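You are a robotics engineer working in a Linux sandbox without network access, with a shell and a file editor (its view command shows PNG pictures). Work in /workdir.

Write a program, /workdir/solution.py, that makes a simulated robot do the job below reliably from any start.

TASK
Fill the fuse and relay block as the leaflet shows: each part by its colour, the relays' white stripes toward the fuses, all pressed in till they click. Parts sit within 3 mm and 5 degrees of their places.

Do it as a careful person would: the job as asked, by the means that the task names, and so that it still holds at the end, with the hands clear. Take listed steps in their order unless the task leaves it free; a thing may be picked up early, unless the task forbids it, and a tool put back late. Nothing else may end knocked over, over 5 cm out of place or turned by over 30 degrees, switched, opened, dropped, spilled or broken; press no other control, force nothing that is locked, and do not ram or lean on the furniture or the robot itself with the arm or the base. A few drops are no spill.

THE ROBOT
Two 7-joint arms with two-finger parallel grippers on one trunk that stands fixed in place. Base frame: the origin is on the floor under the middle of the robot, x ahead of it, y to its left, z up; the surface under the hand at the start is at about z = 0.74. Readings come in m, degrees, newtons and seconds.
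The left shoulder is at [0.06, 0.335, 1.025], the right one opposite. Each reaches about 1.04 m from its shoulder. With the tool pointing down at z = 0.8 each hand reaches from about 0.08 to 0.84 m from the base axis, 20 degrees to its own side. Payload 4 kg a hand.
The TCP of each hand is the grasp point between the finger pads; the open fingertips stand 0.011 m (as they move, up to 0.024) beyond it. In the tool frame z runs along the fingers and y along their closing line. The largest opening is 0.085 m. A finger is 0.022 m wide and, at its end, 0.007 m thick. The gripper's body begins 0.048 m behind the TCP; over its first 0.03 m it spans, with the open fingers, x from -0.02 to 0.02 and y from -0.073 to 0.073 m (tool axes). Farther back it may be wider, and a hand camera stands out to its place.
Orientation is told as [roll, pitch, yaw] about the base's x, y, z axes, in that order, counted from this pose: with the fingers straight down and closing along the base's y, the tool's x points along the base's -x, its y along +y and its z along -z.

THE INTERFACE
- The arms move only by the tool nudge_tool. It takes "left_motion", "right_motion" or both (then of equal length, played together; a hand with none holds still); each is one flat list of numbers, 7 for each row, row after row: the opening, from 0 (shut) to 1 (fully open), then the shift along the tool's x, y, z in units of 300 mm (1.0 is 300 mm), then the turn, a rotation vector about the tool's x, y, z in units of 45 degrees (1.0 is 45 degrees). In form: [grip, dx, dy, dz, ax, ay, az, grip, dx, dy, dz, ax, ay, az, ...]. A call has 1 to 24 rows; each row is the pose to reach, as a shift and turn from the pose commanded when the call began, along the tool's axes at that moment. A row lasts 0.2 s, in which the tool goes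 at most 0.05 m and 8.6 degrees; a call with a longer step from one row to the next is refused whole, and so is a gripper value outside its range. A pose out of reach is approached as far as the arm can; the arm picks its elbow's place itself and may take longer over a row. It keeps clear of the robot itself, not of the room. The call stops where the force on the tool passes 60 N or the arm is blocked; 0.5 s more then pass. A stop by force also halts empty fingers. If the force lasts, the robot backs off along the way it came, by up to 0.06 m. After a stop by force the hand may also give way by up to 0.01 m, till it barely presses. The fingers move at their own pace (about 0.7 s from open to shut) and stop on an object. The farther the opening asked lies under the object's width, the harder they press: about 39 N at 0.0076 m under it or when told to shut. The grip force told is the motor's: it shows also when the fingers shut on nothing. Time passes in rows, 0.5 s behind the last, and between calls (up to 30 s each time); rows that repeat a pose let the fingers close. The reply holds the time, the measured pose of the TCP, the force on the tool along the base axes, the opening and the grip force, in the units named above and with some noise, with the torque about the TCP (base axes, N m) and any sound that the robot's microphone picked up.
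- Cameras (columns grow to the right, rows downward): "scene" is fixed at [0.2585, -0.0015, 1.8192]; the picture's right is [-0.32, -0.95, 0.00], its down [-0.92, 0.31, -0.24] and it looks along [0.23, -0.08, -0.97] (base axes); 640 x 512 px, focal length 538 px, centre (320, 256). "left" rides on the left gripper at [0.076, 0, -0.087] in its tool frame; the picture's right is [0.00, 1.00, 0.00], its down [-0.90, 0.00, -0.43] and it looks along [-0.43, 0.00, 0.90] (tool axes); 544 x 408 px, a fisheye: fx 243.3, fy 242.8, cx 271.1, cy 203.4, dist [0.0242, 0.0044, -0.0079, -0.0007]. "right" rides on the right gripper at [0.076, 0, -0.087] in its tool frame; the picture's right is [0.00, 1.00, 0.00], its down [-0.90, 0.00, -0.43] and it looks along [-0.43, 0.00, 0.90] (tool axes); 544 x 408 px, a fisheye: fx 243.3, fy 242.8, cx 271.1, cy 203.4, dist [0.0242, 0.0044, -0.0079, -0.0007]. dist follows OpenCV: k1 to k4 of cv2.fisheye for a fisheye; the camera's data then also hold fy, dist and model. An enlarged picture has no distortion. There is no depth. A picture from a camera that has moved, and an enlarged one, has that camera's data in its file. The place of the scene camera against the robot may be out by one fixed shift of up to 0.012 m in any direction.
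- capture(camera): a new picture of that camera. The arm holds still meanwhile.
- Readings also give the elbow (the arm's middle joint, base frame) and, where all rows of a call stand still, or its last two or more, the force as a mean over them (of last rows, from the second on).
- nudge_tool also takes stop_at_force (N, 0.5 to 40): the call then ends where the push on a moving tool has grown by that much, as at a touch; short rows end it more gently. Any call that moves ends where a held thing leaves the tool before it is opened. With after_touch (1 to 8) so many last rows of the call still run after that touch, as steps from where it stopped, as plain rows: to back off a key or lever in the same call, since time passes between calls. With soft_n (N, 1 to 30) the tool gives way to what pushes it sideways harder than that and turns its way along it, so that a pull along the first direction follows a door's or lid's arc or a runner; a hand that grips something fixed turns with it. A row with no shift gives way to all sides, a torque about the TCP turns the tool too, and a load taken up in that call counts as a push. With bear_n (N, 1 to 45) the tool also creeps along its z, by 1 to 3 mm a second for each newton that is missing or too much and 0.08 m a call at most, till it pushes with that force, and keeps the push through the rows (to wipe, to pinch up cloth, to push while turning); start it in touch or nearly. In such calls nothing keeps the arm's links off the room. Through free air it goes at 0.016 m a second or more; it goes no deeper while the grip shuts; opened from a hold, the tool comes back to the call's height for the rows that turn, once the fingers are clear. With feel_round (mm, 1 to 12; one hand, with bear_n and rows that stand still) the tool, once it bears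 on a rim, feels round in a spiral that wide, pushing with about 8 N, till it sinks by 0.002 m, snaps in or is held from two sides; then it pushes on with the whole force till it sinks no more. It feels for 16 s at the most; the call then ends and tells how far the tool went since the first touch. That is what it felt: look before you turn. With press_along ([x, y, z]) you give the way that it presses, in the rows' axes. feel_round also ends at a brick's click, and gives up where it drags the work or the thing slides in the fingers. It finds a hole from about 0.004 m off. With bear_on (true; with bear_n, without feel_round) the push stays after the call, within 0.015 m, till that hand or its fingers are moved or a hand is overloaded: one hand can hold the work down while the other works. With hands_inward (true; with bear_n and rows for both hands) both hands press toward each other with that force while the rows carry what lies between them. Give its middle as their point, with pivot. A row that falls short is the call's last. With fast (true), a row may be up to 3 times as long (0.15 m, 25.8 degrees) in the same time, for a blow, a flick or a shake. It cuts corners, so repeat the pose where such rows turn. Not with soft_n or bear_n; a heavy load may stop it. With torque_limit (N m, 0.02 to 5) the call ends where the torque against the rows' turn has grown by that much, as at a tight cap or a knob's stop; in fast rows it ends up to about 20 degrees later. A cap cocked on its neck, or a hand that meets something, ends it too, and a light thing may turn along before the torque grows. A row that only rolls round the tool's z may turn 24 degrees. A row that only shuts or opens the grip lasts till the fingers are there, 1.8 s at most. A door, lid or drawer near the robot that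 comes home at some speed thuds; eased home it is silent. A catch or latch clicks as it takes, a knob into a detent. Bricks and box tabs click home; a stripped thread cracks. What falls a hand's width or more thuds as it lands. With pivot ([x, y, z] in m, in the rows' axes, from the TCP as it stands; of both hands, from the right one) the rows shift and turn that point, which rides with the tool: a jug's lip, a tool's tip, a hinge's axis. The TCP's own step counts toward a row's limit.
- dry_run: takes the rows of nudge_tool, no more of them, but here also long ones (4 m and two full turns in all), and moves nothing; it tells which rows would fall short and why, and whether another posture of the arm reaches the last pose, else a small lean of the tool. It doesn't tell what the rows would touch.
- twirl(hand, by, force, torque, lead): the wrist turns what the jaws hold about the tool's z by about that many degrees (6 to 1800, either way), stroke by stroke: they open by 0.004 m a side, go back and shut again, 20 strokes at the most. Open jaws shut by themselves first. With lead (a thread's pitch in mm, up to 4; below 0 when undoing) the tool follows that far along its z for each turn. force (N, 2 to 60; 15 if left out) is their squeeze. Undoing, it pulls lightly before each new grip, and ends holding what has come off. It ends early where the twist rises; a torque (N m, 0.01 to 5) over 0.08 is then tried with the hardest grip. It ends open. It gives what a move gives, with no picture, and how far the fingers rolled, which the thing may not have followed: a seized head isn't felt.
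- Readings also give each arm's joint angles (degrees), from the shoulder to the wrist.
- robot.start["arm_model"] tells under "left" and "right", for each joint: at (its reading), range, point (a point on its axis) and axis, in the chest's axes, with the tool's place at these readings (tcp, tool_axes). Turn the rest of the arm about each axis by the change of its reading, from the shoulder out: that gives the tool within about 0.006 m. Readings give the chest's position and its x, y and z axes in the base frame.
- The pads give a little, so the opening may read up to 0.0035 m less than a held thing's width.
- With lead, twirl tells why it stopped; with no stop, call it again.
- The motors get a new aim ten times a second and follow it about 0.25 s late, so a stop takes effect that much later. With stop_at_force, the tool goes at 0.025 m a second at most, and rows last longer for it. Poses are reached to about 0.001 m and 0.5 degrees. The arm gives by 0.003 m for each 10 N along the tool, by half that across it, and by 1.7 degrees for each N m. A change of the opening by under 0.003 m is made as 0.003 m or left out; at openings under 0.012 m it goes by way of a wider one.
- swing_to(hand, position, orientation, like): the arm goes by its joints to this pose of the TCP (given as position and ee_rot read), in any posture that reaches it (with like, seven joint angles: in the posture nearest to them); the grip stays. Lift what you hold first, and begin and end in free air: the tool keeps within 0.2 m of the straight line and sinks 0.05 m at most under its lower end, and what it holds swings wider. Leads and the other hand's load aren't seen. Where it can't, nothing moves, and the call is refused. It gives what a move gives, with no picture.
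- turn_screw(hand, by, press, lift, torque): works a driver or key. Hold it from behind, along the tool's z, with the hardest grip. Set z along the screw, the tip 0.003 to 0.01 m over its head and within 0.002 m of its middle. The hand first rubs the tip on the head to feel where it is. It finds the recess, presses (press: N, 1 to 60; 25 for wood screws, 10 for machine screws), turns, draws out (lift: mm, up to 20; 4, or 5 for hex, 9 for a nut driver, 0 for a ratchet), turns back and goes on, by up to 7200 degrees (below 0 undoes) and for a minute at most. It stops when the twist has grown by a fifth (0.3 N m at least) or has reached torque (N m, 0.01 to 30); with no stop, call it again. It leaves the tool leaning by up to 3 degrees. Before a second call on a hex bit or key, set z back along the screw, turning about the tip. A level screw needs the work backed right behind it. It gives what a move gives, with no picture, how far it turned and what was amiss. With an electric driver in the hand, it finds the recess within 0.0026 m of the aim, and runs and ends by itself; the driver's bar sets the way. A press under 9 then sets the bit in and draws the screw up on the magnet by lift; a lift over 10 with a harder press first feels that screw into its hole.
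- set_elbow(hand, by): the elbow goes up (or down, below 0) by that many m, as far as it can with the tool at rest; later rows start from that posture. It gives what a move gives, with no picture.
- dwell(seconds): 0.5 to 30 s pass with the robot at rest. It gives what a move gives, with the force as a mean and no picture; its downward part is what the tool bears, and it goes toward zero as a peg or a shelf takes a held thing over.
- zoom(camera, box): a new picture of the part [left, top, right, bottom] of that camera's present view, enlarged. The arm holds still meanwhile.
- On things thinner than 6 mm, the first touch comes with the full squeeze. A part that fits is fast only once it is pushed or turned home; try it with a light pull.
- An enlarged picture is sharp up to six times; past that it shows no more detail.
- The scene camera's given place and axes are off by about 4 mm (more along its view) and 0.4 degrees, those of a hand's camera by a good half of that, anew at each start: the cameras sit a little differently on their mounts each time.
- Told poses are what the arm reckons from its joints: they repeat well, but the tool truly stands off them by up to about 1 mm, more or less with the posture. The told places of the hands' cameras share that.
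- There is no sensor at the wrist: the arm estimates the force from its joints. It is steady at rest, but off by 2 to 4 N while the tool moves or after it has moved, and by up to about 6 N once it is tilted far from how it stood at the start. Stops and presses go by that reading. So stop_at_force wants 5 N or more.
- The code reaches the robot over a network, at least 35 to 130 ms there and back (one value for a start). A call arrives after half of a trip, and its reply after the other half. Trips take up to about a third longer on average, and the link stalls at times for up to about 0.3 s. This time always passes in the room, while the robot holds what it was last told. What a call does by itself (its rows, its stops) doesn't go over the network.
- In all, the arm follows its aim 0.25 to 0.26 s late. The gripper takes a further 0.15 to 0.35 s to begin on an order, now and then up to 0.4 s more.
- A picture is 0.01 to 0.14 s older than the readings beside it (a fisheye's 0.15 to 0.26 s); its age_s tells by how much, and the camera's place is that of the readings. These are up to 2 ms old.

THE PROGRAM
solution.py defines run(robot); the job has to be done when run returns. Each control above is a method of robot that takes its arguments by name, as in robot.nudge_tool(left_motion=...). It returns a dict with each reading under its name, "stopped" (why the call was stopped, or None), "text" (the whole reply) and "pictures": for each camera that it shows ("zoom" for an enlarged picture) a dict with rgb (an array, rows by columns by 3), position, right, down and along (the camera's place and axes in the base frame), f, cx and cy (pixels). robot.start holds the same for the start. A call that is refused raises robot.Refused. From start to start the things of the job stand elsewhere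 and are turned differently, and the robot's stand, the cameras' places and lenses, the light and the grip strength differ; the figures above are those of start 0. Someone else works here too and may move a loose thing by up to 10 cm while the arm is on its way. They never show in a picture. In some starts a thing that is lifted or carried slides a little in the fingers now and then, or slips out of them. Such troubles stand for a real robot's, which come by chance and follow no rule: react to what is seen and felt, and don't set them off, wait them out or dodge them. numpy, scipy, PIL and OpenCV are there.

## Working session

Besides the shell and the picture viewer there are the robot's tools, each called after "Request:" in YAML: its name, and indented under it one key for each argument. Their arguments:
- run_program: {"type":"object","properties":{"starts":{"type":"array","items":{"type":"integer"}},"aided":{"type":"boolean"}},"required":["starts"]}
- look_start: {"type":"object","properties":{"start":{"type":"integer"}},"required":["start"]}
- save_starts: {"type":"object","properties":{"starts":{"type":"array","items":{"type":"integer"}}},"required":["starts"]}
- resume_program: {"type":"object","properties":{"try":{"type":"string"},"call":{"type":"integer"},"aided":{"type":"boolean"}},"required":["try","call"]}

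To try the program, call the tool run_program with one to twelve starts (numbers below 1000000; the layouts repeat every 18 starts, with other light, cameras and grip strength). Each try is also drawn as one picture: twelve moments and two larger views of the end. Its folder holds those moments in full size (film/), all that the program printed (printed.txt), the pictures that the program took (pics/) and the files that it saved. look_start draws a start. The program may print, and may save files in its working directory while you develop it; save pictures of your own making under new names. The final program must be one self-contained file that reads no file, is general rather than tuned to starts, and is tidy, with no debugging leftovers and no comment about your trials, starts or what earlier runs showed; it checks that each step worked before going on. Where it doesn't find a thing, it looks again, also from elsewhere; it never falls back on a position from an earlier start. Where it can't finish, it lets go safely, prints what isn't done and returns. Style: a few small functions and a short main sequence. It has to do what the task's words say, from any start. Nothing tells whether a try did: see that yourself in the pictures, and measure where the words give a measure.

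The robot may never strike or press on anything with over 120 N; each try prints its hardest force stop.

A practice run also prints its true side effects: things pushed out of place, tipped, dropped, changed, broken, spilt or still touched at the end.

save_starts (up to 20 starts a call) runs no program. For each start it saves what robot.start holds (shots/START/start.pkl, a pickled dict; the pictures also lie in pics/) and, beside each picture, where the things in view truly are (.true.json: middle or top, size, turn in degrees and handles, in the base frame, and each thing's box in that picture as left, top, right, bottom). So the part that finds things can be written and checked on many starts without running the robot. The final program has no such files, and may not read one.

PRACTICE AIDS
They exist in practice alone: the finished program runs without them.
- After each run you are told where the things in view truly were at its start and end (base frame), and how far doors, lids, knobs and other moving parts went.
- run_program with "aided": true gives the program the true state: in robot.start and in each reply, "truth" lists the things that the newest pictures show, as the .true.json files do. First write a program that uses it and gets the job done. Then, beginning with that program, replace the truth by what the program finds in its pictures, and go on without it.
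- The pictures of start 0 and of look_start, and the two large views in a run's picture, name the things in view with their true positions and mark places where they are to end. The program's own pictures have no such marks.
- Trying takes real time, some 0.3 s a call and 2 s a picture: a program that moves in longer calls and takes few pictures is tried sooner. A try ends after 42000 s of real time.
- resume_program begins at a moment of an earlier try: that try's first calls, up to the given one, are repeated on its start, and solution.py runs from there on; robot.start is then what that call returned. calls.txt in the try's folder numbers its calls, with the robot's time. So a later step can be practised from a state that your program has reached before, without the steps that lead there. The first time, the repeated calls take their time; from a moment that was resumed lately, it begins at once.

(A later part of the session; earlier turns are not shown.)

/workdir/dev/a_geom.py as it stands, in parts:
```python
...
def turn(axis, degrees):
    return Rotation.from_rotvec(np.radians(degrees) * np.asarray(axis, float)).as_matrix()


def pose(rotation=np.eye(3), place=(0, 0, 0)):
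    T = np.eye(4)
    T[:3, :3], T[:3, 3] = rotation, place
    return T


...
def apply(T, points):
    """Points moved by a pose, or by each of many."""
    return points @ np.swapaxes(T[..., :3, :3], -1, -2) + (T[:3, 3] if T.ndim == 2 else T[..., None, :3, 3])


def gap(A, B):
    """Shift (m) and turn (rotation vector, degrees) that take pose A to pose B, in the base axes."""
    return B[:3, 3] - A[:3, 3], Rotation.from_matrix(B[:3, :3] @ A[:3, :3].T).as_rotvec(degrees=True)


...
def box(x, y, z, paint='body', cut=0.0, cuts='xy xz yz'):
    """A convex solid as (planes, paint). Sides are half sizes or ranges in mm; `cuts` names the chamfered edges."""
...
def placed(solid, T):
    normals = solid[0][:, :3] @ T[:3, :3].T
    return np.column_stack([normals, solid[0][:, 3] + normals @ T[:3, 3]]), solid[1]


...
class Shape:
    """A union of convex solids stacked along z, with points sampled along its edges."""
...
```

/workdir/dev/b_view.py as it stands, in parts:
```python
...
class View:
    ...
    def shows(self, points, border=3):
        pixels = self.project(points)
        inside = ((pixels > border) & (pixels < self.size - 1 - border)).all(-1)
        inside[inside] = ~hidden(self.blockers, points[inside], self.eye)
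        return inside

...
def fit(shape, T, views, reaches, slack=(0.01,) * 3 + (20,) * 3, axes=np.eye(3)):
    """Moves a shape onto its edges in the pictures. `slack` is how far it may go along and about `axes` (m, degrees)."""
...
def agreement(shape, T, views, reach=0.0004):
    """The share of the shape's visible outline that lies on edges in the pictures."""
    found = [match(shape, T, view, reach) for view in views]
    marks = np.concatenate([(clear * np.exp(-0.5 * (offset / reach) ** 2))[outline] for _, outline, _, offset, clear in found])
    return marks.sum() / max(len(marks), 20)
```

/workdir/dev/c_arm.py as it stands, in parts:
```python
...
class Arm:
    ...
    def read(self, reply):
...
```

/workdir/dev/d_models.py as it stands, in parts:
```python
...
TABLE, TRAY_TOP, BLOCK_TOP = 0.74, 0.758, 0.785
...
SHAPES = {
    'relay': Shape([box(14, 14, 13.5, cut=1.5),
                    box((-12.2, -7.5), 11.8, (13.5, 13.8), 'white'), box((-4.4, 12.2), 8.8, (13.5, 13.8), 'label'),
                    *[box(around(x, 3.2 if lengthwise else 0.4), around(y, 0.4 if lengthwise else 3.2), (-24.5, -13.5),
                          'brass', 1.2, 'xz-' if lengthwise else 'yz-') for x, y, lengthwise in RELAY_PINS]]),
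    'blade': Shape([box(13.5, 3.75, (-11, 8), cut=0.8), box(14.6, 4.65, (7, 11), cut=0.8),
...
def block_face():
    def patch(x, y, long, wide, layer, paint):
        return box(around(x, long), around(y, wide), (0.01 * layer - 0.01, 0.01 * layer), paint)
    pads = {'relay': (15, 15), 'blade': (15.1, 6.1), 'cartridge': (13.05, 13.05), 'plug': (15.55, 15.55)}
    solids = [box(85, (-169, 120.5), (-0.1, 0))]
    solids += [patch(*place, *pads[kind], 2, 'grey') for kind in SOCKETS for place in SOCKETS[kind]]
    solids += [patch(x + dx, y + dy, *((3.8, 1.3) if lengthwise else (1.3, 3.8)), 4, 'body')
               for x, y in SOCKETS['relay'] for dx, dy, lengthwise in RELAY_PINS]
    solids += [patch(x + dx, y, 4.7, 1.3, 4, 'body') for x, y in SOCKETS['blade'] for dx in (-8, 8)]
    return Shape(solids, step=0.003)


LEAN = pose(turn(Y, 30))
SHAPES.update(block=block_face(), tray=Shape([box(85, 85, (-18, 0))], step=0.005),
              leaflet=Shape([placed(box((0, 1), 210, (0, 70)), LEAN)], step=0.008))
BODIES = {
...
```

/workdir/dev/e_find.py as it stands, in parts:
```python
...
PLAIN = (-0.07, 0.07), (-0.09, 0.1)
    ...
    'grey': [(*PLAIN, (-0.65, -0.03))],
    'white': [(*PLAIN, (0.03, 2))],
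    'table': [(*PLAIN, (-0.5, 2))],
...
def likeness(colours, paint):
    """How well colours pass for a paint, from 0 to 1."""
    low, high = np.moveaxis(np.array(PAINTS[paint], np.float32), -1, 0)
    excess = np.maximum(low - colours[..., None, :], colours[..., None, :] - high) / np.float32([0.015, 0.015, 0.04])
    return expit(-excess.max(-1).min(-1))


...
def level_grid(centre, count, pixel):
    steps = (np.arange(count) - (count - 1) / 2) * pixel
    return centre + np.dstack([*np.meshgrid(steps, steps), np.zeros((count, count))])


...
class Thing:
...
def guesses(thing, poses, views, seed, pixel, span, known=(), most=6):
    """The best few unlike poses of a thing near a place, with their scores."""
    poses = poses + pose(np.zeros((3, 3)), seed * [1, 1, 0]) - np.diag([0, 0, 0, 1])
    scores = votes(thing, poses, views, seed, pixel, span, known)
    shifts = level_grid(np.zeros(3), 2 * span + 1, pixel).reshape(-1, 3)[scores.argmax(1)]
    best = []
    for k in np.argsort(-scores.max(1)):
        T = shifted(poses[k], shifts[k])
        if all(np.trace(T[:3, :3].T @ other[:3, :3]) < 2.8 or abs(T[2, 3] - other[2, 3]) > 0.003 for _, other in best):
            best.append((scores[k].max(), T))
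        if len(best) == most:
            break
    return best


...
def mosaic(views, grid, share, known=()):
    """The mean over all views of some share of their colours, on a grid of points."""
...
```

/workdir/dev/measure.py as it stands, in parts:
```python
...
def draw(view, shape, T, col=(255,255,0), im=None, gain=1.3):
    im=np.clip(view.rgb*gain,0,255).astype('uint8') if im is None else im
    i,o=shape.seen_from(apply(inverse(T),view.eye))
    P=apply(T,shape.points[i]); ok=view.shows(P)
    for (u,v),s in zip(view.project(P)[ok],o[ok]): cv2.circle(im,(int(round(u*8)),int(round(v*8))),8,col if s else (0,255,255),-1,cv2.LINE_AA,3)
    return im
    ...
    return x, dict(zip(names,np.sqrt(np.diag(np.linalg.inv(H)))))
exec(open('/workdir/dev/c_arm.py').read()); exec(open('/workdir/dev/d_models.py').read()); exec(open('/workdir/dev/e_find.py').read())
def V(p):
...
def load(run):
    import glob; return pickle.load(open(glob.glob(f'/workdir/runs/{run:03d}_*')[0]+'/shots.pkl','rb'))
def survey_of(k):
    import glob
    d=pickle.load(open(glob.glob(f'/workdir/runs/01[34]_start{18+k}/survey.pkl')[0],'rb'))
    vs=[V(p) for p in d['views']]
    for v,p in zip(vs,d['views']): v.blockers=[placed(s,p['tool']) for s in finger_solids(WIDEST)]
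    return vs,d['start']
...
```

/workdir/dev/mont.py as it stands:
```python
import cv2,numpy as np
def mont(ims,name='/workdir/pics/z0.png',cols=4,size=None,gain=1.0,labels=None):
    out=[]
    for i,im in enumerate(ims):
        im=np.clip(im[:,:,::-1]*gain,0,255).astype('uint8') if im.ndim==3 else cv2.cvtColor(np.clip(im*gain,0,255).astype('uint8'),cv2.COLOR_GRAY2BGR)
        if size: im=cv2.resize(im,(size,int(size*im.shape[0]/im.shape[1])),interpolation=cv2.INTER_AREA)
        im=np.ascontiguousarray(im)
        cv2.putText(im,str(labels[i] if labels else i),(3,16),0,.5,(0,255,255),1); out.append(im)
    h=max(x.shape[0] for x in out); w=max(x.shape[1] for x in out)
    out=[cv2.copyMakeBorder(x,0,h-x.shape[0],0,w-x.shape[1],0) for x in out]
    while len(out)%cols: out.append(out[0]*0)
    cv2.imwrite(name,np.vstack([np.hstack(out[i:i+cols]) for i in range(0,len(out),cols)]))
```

```bash
cd /workdir/dev; cat > t2.py <<'E'
exec(open('measure.py').read())
F=pickle.load(open('fixed.pkl','rb'))
for k in (1,2,5,11,9):
    vs,_=survey_of(k); B=pose(place=[*F[k][0][2][:2,3],BLOCK_TOP]); print(k,B[:3,3])
    for i,v in enumerate(vs):
        if v.shows(apply(B,SHAPES['block'].points)).mean()<.4: continue
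        T=fit(SHAPES['block'],B,[v],[.006]*3+[.004,.003,.002,.001,.001],(.01,.01,1e-5,.001,.001,5))
        T2=fit(SHAPES['block'],T,[v],[.001]*3+[.0005]*3,(.01,.01,.01,2,2,5))
        print('  ',i,v.eye.round(3),(gap(B,T)[0]*1e3).round(1),round(agreement(SHAPES['block'],T,[v],.001),2),(gap(B,T2)[0]*1e3).round(1),gap(B,T2)[1].round(2),round(agreement(SHAPES['block'],T2,[v],.001),2))
E
python t2.py
```

```text
1 [0.5845025  0.13728906 0.785     ]
   7 [0.651 0.212 1.088] [ 0.9  5.3 -0. ] 0.88 [ 0.5  5.2 -1.2] [ 0.09 -0.32  0.06] 0.91
   10 [0.521 0.075 1.087] [-0.7  5.6 -0. ] 0.87 [-0.3  5.8 -1.7] [0.08 0.2  0.12] 0.94
   11 [0.521 0.075 1.087] [-0.8  5.2 -0. ] 0.82 [-0.2  5.7 -1.7] [0.14 0.37 0.14] 0.92
2 [0.58517068 0.04788974 0.785     ]
   10 [0.521 0.077 1.088] [-0.2  0.5 -0. ] 0.61 [ 0.5  0.4 -2.7] [ 0.02 -0.03  0.02] 0.69
   11 [0.521 0.077 1.088] [-0.4  0.5 -0. ] 0.62 [ 0.6  0.5 -2.3] [-0.18  0.19 -0.06] 0.67
   22 [ 0.522 -0.076  1.086] [-0.4 -0.9 -0. ] 0.53 [-0.3 -0.8 -0.7] [ 0.18 -0.11  0.02] 0.53
   23 [ 0.522 -0.076  1.086] [-0.4 -0.6 -0. ] 0.48 [ 0.4  0.  -3. ] [-0.32 -0.49 -0.21] 0.49
5 [0.58507471 0.04191523 0.785     ]
   10 [0.52  0.074 1.084] [0.8 3.2 0. ] 0.93 [0.7 3.2 0.4] [0.05 0.09 0.15] 0.94
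   11 [0.52  0.074 1.084] [1.  3.2 0. ] 0.88 [1.  3.1 0.3] [0.25 0.52 0.23] 0.89
   22 [ 0.521 -0.076  1.084] [-0.3  2.7 -0. ] 0.94 [-0.3  2.6  0.3] [ 0.45  0.04 -0.08] 0.95
   23 [ 0.521 -0.076  1.084] [-0.3  2.7 -0. ] 0.91 [-0.3  2.6  0.1] [ 0.51  0.13 -0.11] 0.91
11 [0.63457194 0.08977075 0.785     ]
   7 [0.648 0.216 1.084] [ 0.6  4.  -0. ] 0.95 [ 0.5  4.  -0. ] [-0.13 -0.3   0.22] 0.95
   10 [0.519 0.078 1.086] [-0.1  4.4 -0. ] 0.96 [ 0.1  4.5 -0.5] [-0.02  0.2   0.25] 0.97
   11 [0.519 0.078 1.086] [ 0.   4.4 -0. ] 0.92 [ 0.2  4.4 -0.4] [0.03 0.44 0.27] 0.93
   22 [ 0.521 -0.076  1.084] [-0.5  3.4 -0. ] 0.95 [-0.4  3.4  0. ] [0.11 0.2  0.12] 0.95
   23 [ 0.521 -0.076  1.084] [-0.5  3.5 -0. ] 0.9 [-0.3  3.6 -0.4] [0.2  0.04 0.11] 0.9
9 [0.63522492 0.04345731 0.785     ]
   10 [0.518 0.075 1.086] [ 0.4 -0.1  0. ] 0.97 [ 0.4 -0.1  0.1] [-0.2   0.04  0.12] 0.97
   11 [0.518 0.075 1.086] [ 0.5 -0.2  0. ] 0.95 [ 0.5 -0.1  0.1] [-0.25  0.16  0.12] 0.95
   22 [ 0.52  -0.077  1.084] [-0.1  0.1  0. ] 0.97 [-0.2  0.   0.3] [ 0.12  0.06 -0.1 ] 0.97
   23 [ 0.52  -0.077  1.084] [-0.2  0.1 -0. ] 0.96 [-0.2  0.   0.1] [ 0.15  0.05 -0.1 ] 0.96
```

```bash
cd /workdir/dev; cat > t2.py <<'E'
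exec(open('measure.py').read())
ims=[]
for k,idx in ((2,(7,10,22,8)),(0,(10,22,19,23)),(17,(7,10,11,8))):
    vs,_=survey_of(k)
    for i in idx:
        v=vs[i]; t=v.tone-v.white; c=np.dstack([t[...,0]-t[...,1],t[...,2]-t[...,1],t.max(2)])
        ims+=[v.rgb,np.dstack([likeness(c,p) for p in ('black','grey','white')])*255]
mont(ims,cols=8,size=240)
E
python t2.py
```

```text
(no output)
```

View /workdir/pics/z0.png

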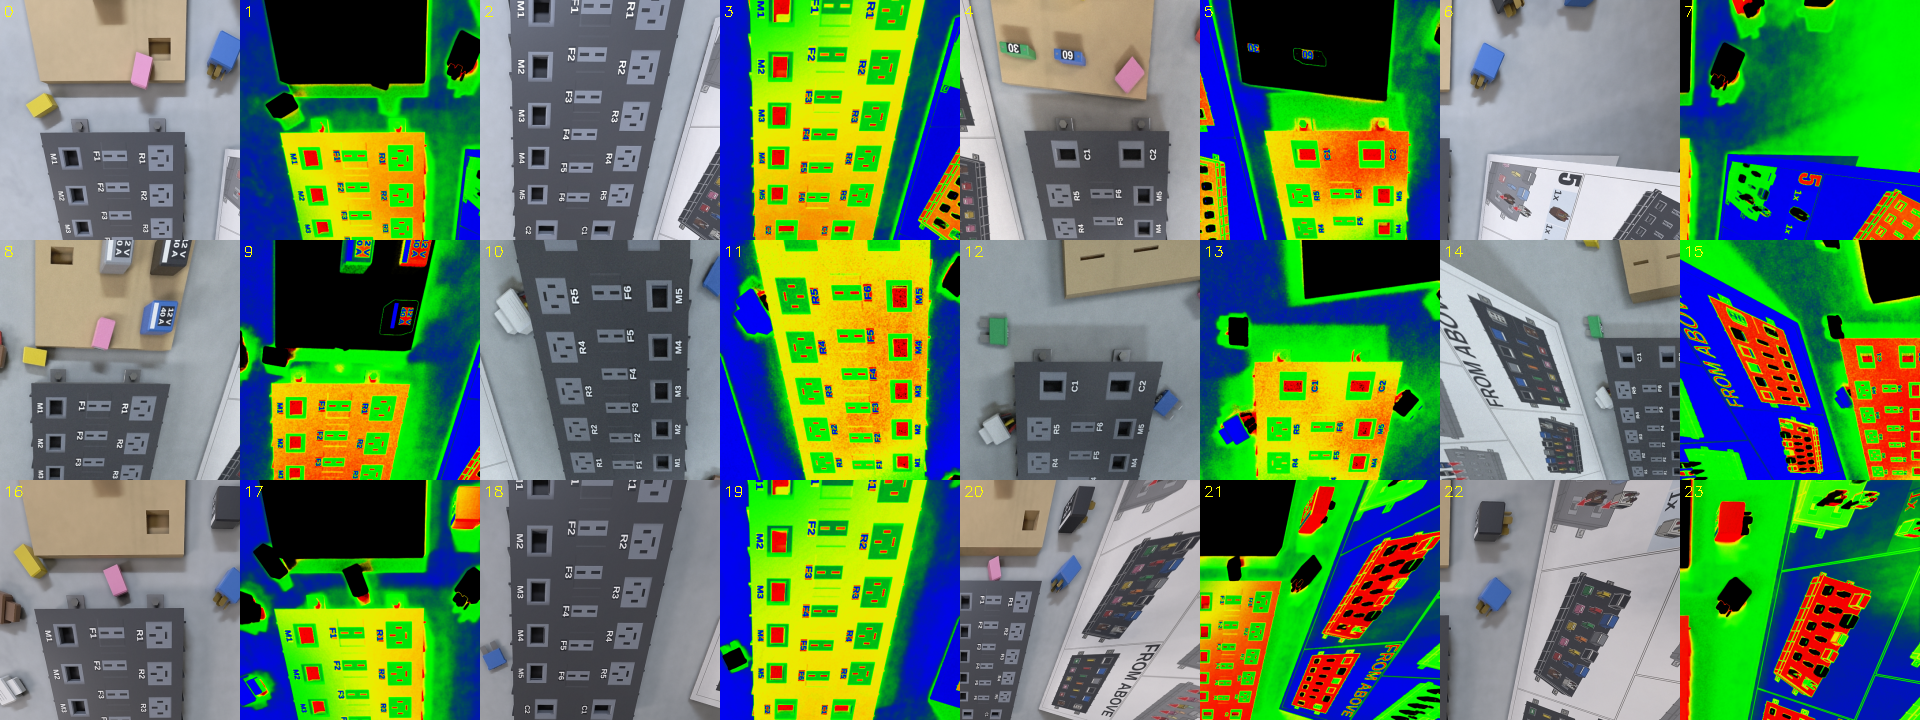

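```bash
cd /workdir/dev; python - <<'E'
s=open('d_models.py').read()
s=s.replace("2, 'grey') for kind","2, 'pad') for kind")
s=s.replace("leaflet=Shape([placed(box((0, 1), 210, (0, 70)), LEAN)], step=0.008))","""leaflet=Shape([placed(box((0, 0.1), *sides), LEAN) for sides in (
                  (210, (2, 8)), ((-210, -204), (8, 60)), ((204, 210), (8, 60)))], step=0.004))""")
open('d_models.py','w').write(s)
s=open('e_find.py').read()
s=s.replace("""    'white': [""","""    'pad': [(*PLAIN, (-0.42, -0.03))],
    'white': [""")
s=s.replace("""    poses = poses + pose(np.zeros((3, 3)), seed * [1, 1, 0]) - np.diag([0, 0, 0, 1])
""","""    poses = pose(place=seed * [1, 1, 0]) @ poses
""")
s+='''

def bench(height, pixel):
    x, y = np.meshgrid(np.arange(0.25, 1.0, pixel), np.arange(-0.64, 0.64, pixel))
    return np.dstack([x, y, np.full(x.shape, height)])


def blobs(share, pixels):
    """Stands out where a share is high over a patch of about that radius."""
    return cv2.GaussianBlur(share, (0, 0), pixels) - cv2.GaussianBlur(share, (0, 0), 2.5 * pixels)


def find_fixture(thing, height, yaws, views, known):
    """Finds the block, a tray or the leaflet; gives how well it was seen."""
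    if thing.kind == 'leaflet':
        seed = apply(known[0].pose, np.array([0.19, -0.025, height - BLOCK_TOP]))
    else:
        grid = bench(height, 0.008)
        share = mosaic(views, grid, lambda colours: likeness(colours, thing.colour), known)
        seed = grid.reshape(-1, 3)[blobs(share, 7).argmax()]
    views = [view for view in views if view.shows(level_grid(seed, 7, 0.04)).sum() > 5]
    poses = np.array([pose(turn(Z, yaw), height * Z) for yaw in yaws])
    finer = []
    for _, T in guesses(thing, poses, views, seed, 0.005, 20, known, most=2):
        poses = np.array([pose(turn(Z, yaw) @ T[:3, :3], height * Z) for yaw in np.arange(-4, 4.1, 0.5)])
        finer += guesses(thing, poses, views, T[:3, 3], 0.002, 8, known, most=1)
    T = max(finer, key=lambda guess: guess[0])[1]
    thing.pose = fit(SHAPES[thing.kind], T, views, [0.003, 0.002, 0.002, 0.001, 0.001], FLAT)
    return agreement(SHAPES[thing.kind], thing.pose, views, 0.0015)
'''
s=s.replace("PLAIN = ","FLAT = (0.01, 0.01, 1e-5, 0.001, 0.001, 5)\nPLAIN = ",1)
open('e_find.py','w').write(s)
E
cat > t1.py <<'E'
exec(open('measure.py').read())
import time
out={}; ims=[]
for k in range(18):
    vs,_=survey_of(k); things=[]; print(k,end=' '); t0=time.time()
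    for kind,colour,height,yaws in (('block','black',BLOCK_TOP,range(0,360,5)),('tray','tan',TRAY_TOP,range(0,90,5)),('tray','tan',TRAY_TOP,range(0,90,5)),('leaflet','white',TABLE,range(-20,21))):
        t=Thing(kind,colour); a=find_fixture(t,height,yaws,vs,things); things.append(t)
        print(kind[0],t.pose[:2,3].round(4),round(np.degrees(np.arctan2(t.pose[1,0],t.pose[0,0])),1),round(a,2),end=' | ')
    print(round(time.time()-t0,1))
    out[k]=[(t.kind,t.colour,t.pose) for t in things]
    for i in (8,20): ims.append(draw(vs[i],Shape([placed(box((0,1),210,(0,297)),LEAN)],step=.004),things[-1].pose,col=(255,0,0),gain=1))
pickle.dump(out,open('fixed.pkl','wb')); mont(ims,cols=9,size=215)
E
time python t1.py
```

```text
0 b [ 0.5854 -0.0555] 0.1 0.93 | t [ 0.5367 -0.3863] 6.5 0.82 | t [0.5914 0.1907] 88.7 0.75 | l [ 0.7683 -0.0554] -0.4 0.71 | 5.6
1 b [0.5847 0.143 ] 0.1 0.84 | t [ 0.5465 -0.1566] 89.8 0.84 | t [ 0.6071 -0.6156] 90.0 0.53 | l [0.778  0.1458] 5.6 0.64 | 5.9
2 b [0.5853 0.0937] 0.0 0.84 | t [ 0.6032 -0.2039] 84.2 0.81 | t [0.5859 0.3557] 90.0 0.71 | l [ 0.725  -0.0175] -0.8 0.76 | 4.6
3 b [0.5843 0.0929] 0.2 0.9 | t [ 0.5163 -0.1948] 3.8 0.89 | t [0.5844 0.3541] 90.1 0.75 | l [0.7862 0.0989] 0.6 0.76 | 4.8
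4 b [0.6376 0.0408] 0.1 0.74 | t [ 0.6379 -0.2673] 90.2 0.7 | t [0.6131 0.279 ] 5.7 0.74 | l [0.8444 0.0243] 3.9 0.56 | 5.0
5 b [0.5852 0.0449] -0.0 0.88 | t [ 0.5843 -0.264 ] 89.9 0.87 | t [0.5772 0.329 ] 3.7 0.76 | l [ 0.7451 -0.0796] 3.4 0.67 | 5.3
6 b [ 0.5855 -0.0557] 0.1 0.91 | t [ 0.5856 -0.3648] 90.1 0.82 | t [0.5866 0.2053] 89.9 0.78 | l [ 0.7608 -0.0162] -2.7 0.69 | 4.7
7 b [0.6349 0.046 ] 0.1 0.76 | t [ 0.6349 -0.2661] 89.9 0.88 | t [0.5959 0.288 ] 10.0 0.76 | l [0.8424 0.0997] -4.0 0.67 | 5.1
8 b [ 0.5862 -0.0564] 0.1 0.81 | t [ 0.5872 -0.366 ] 90.1 0.78 | t [0.5844 0.2045] 89.9 0.78 | l [ 0.7569 -0.0729] -1.7 0.54 | 5.3
9 b [0.6353 0.0435] 0.0 0.93 | t [ 0.6348 -0.2654] 89.9 0.88 | t [0.6423 0.3309] 91.0 0.82 | l [ 0.8193 -0.0567] 3.6 0.77 | 5.3
10 b [ 0.5857 -0.0609] -0.0 0.82 | t [ 0.5856 -0.3699] 89.9 0.87 | t [0.5852 0.2048] 90.0 0.77 | l [ 0.7875 -0.125 ] -2.8 0.7 | 6.0
11 b [0.6346 0.0938] 0.2 0.91 | t [ 0.587  -0.1871] 18.2 0.83 | t [0.6345 0.3547] 90.2 0.79 | l [0.843  0.1439] 1.7 0.81 | 5.4
12 b [0.5843 0.0424] -0.1 0.92 | t [ 0.4824 -0.2813] 88.4 0.8 | t [0.5538 0.3285] 84.7 0.79 | l [ 0.7777 -0.0539] -4.3 0.7 | 5.9
13 b [ 0.5846 -0.0563] -0.1 0.88 | t [ 0.5849 -0.366 ] 89.9 0.77 | t [0.5845 0.205 ] 89.9 0.72 | l [ 0.7311 -0.1433] -0.6 0.71 | 6.1
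14 b [0.6351 0.0442] 0.2 0.95 | t [ 0.6306 -0.258 ] 4.5 0.86 | t [0.6831 0.3476] 11.9 0.77 | l [0.837 0.01 ] 2.2 0.76 | 5.8
15 b [0.5849 0.0433] 0.0 0.76 | t [ 0.5844 -0.2651] 90.0 0.88 | t [0.5869 0.3031] 90.3 0.72 | l [0.789  0.0959] -4.0 0.67 | 5.9
16 b [0.5851 0.0437] -0.0 0.95 | t [ 0.585  -0.2654] 90.0 0.89 | t [0.5313 0.2883] 77.7 0.86 | l [ 0.7832 -0.0381] -7.5 0.78 | 7.4
17 b [0.5847 0.0931] 0.0 0.82 | t [ 0.5846 -0.2168] 90.0 0.83 | t [0.5848 0.355 ] 90.0 0.78 | l [0.7814 0.1624] -2.3 0.76 | 5.6
real	1m42.462s
user	2m54.891s
sys	0m8.921s
```

View /workdir/pics/z0.png

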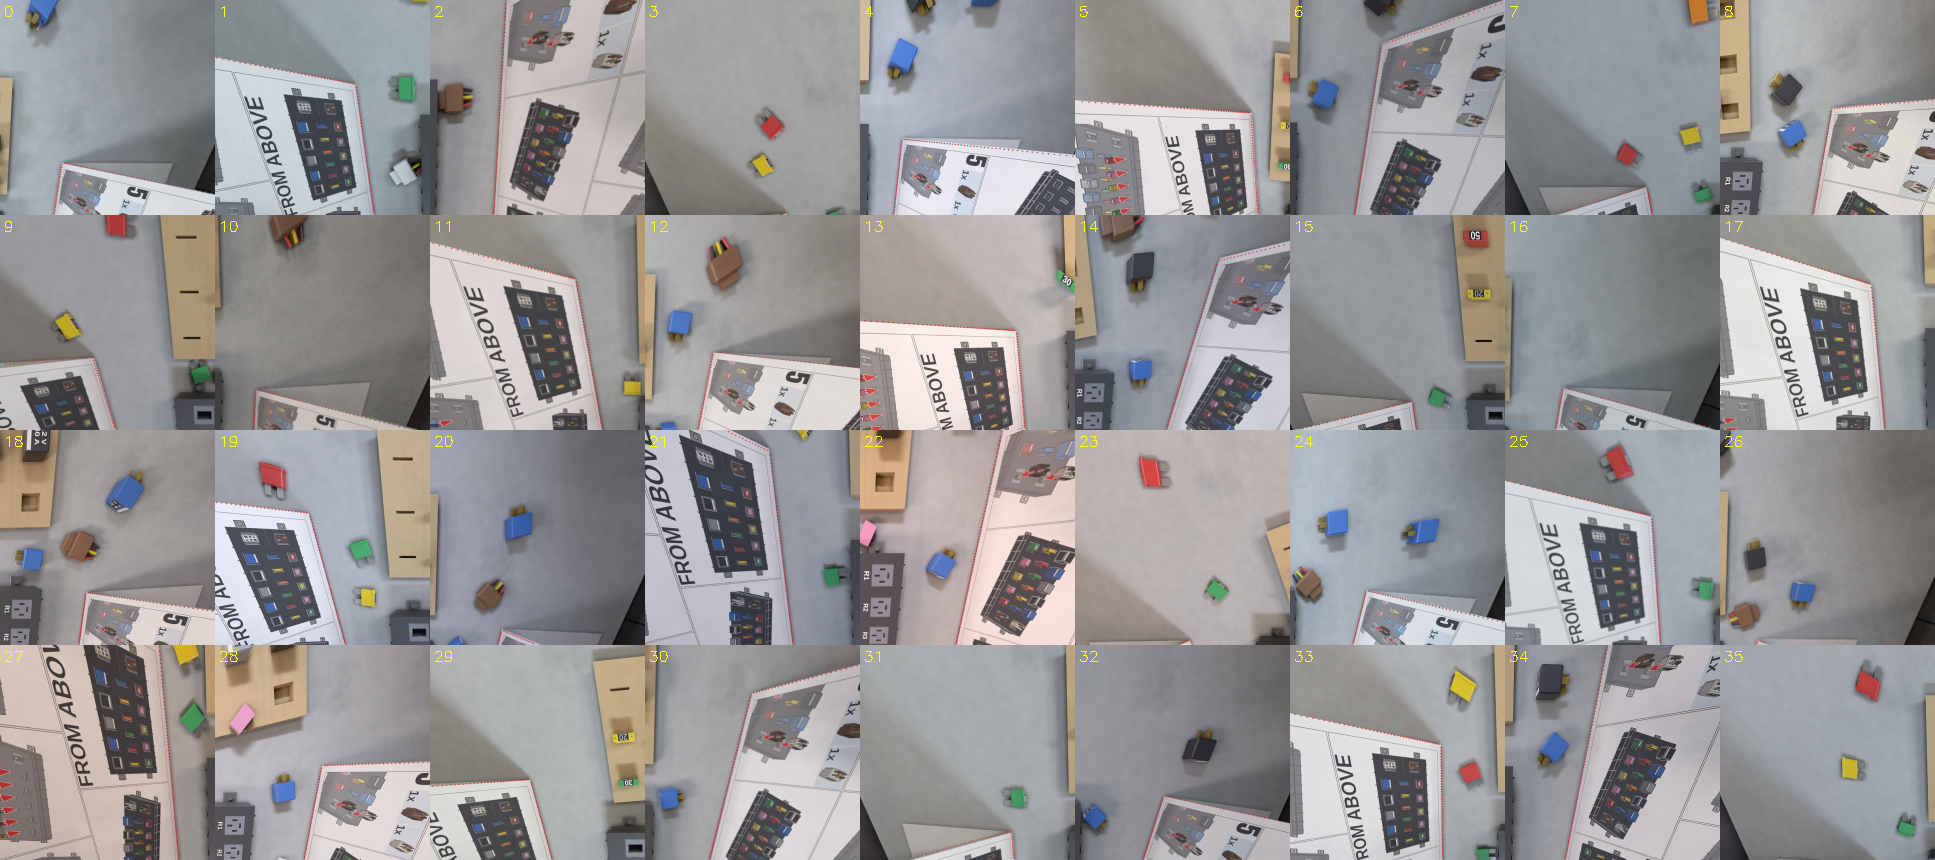

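```bash
cd /workdir/dev; cat > t2.py <<'E'
exec(open('measure.py').read())
import glob,json
F=pickle.load(open('fixed.pkl','rb'))
ims=[];lab=[]
for k in range(18):
    d=glob.glob(f'/workdir/runs/01[34]_start{18+k}')[0]
    S=pickle.load(open(d+'/survey.pkl','rb')); files=sorted(glob.glob(d+'/pics/*zoom*.json'))
    vs,_=survey_of(k); p=F[k][0][2][:2,3]; B=pose(place=[.585 if p[0]<.61 else .635,min((-.056,.044,.094,.144),key=lambda y:abs(y-p[1])),BLOCK_TOP])
    print(k,end=' ')
    for a,(j,i) in enumerate(((2,0),(16,12))):
        J=json.load(open(files[j])); told=pose(np.column_stack([J[n] for n in('right','down','along')]),J['position'])
        tool=S['views'][i]['tool']; s,t=gap(told,S['views'][i]['pose'])
        print('LR'[a],(s@tool[:3,:3]*1e3).round(1),(t@tool[:3,:3]).round(2),end=' ')
        v=vs[10+12*a]; T=fit(SHAPES['block'],pose(place=[*p,BLOCK_TOP]),[v],[.004,.003,.002,.001,.001],FLAT)
        print('err',(gap(B,T)[0]@tool[:3,:3]*1e3).round(1)[:2],round(gap(B,T)[1][2],2),end=' ')
    print()
print(len(files),J)
E
python t2.py
```

```text
0 L [ 1.8  0.4 -1.7] [ 0.   -0.    0.02] err [ 0.7 -0.6] -0.03 R [0.  1.8 2. ] [-0.03  0.06  0.03] err [-0.6 -0.8] 0.05 
1 L [-1.9  0.4 -1.4] [-0.01  0.02 -0.01] err [-1.1 -1.2] 0.09 R [0.6 1.4 3.9] [0.01 0.03 0.01] err [0.2 0.4] 0.09 
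2 L [ 2.2 -0.4 -0.6] [-0.04 -0.01  0.02] err [ 0.1 -0. ] 0.03 R [0.1 0.1 0.9] [0.01 0.03 0.02] err [1.2 0.3] 0.04 
3 L [-0.2 -1.7  0.5] [-0.06  0.01  0.02] err [-0.5 -1.2] 0.2 R [-1.3  3.1  1. ] [-0.02 -0.   -0.08] err [1.7 0.2] 0.08 
4 L [-0.4 -1.3  0.3] [-0.07 -0.01  0.04] err [-4.2  2.2] 0.14 R [-2.3  1.6  1.6] [ 0.04  0.02 -0.06] err [ 1.7 -2.6] 0.33 
5 L [-2.5 -0.4  2.3] [ 0.03  0.01 -0.01] err [1.1 0.9] 0.15 R [-0.   0.8  2.3] [-0.02  0.05  0.01] err [-0.6  0.2] -0.14 
6 L [ 0.4 -1.4  0.9] [ 0.07 -0.   -0.02] err [0.1 1.2] -0.23 R [0.9 1.1 0.8] [-0.02  0.05  0.02] err [-0.6 -0.1] 0.15 
7 L [ 0.7  0.1 -0.9] [-0.05 -0.01  0.01] err [ 2.1 -0.9] 0.21 R [-0.1  2.2 -1.4] [ 0.   -0.01 -0.  ] err [ 1.1 -0.1] -0.05 
8 L [ 1.4 -0.1 -1. ] [-0.07 -0.01  0.02] err [-0.6 -1.8] -0.24 R [-1.9  0.   0.4] [-0.08 -0.01  0.01] err [ 0.2 -2. ] 0.14 
9 L [-0.  -2.1  0.6] [ 0.05  0.01 -0.  ] err [-0.7  0.7] 0.17 R [0.6 1.8 2.6] [ 0.04  0.01 -0.01] err [ 0.5 -0.1] -0.13 
10 L [ 1.5  0.6 -1.7] [ 0.01  0.03 -0.01] err [-0.5 -0.5] -0.08 R [ 0.4  2.  -2.1] [ 0.01 -0.02 -0.02] err [ 5.1 -1.2] -0.04 
11 L [ 2.1 -1.9  1.2] [-0.03 -0.    0.02] err [ 0.2 -0.5] 0.24 R [ 1.3 -0.2  2.3] [0.07 0.01 0.02] err [0.9 0.9] 0.09 
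12 L [ 0.6  0.7 -1.4] [-0.02  0.01 -0.01] err [-1.5 -0.8] -0.04 R [ 0.2 -0.3  1.2] [ 0.05  0.02 -0.02] err [2.1 0.7] -0.19 
13 L [ 1.7 -1.3 -1. ] [-0.06  0.01 -0.02] err [ 0.3 -1.4] -0.14 R [ 0.6  1.  -1.1] [ 0.02  0.   -0.  ] err [ 0.9 -0. ] -0.13 
14 L [1.3 0.2 1. ] [ 0.03 -0.04  0.04] err [ 0.4 -0. ] 0.16 R [ 2.3  1.4 -0.4] [-0.    0.02  0.03] err [-0.3 -0.4] 0.2 
15 L [-1.4 -1.5  0.5] [ 0.03  0.02 -0.01] err [-1.6  1.1] 0.35 R [1.7 0.6 0.8] [0.03 0.02 0.02] err [0.1 0.7] 0.01 
16 L [ 0.8  1.3 -2.1] [-0.01  0.02 -0.02] err [-0.4  0. ] -0.12 R [ 1.1  0.2 -1.3] [-0.03  0.02  0.02] err [ 0.4 -0.1] 0.05 
17 L [-1.7 -1.4  3. ] [-0.02  0.02  0.  ] err [ 0.2 -0.1] -0.02 R [ 0.2  2.  -1.6] [0.04 0.03 0.02] err [1.9 0.3] 0.07 
28 {'position': [0.6808, -0.4956, 1.0867], 'right': [-1.0, -0.0043, 0.0015], 'down': [-0.0033, 0.9017, 0.4324], 'along': [-0.0032, 0.4324, -0.9017], 'f': 254.4, 'cx': -1.8, 'cy': 545.4, 'age_s': 0.212}
```

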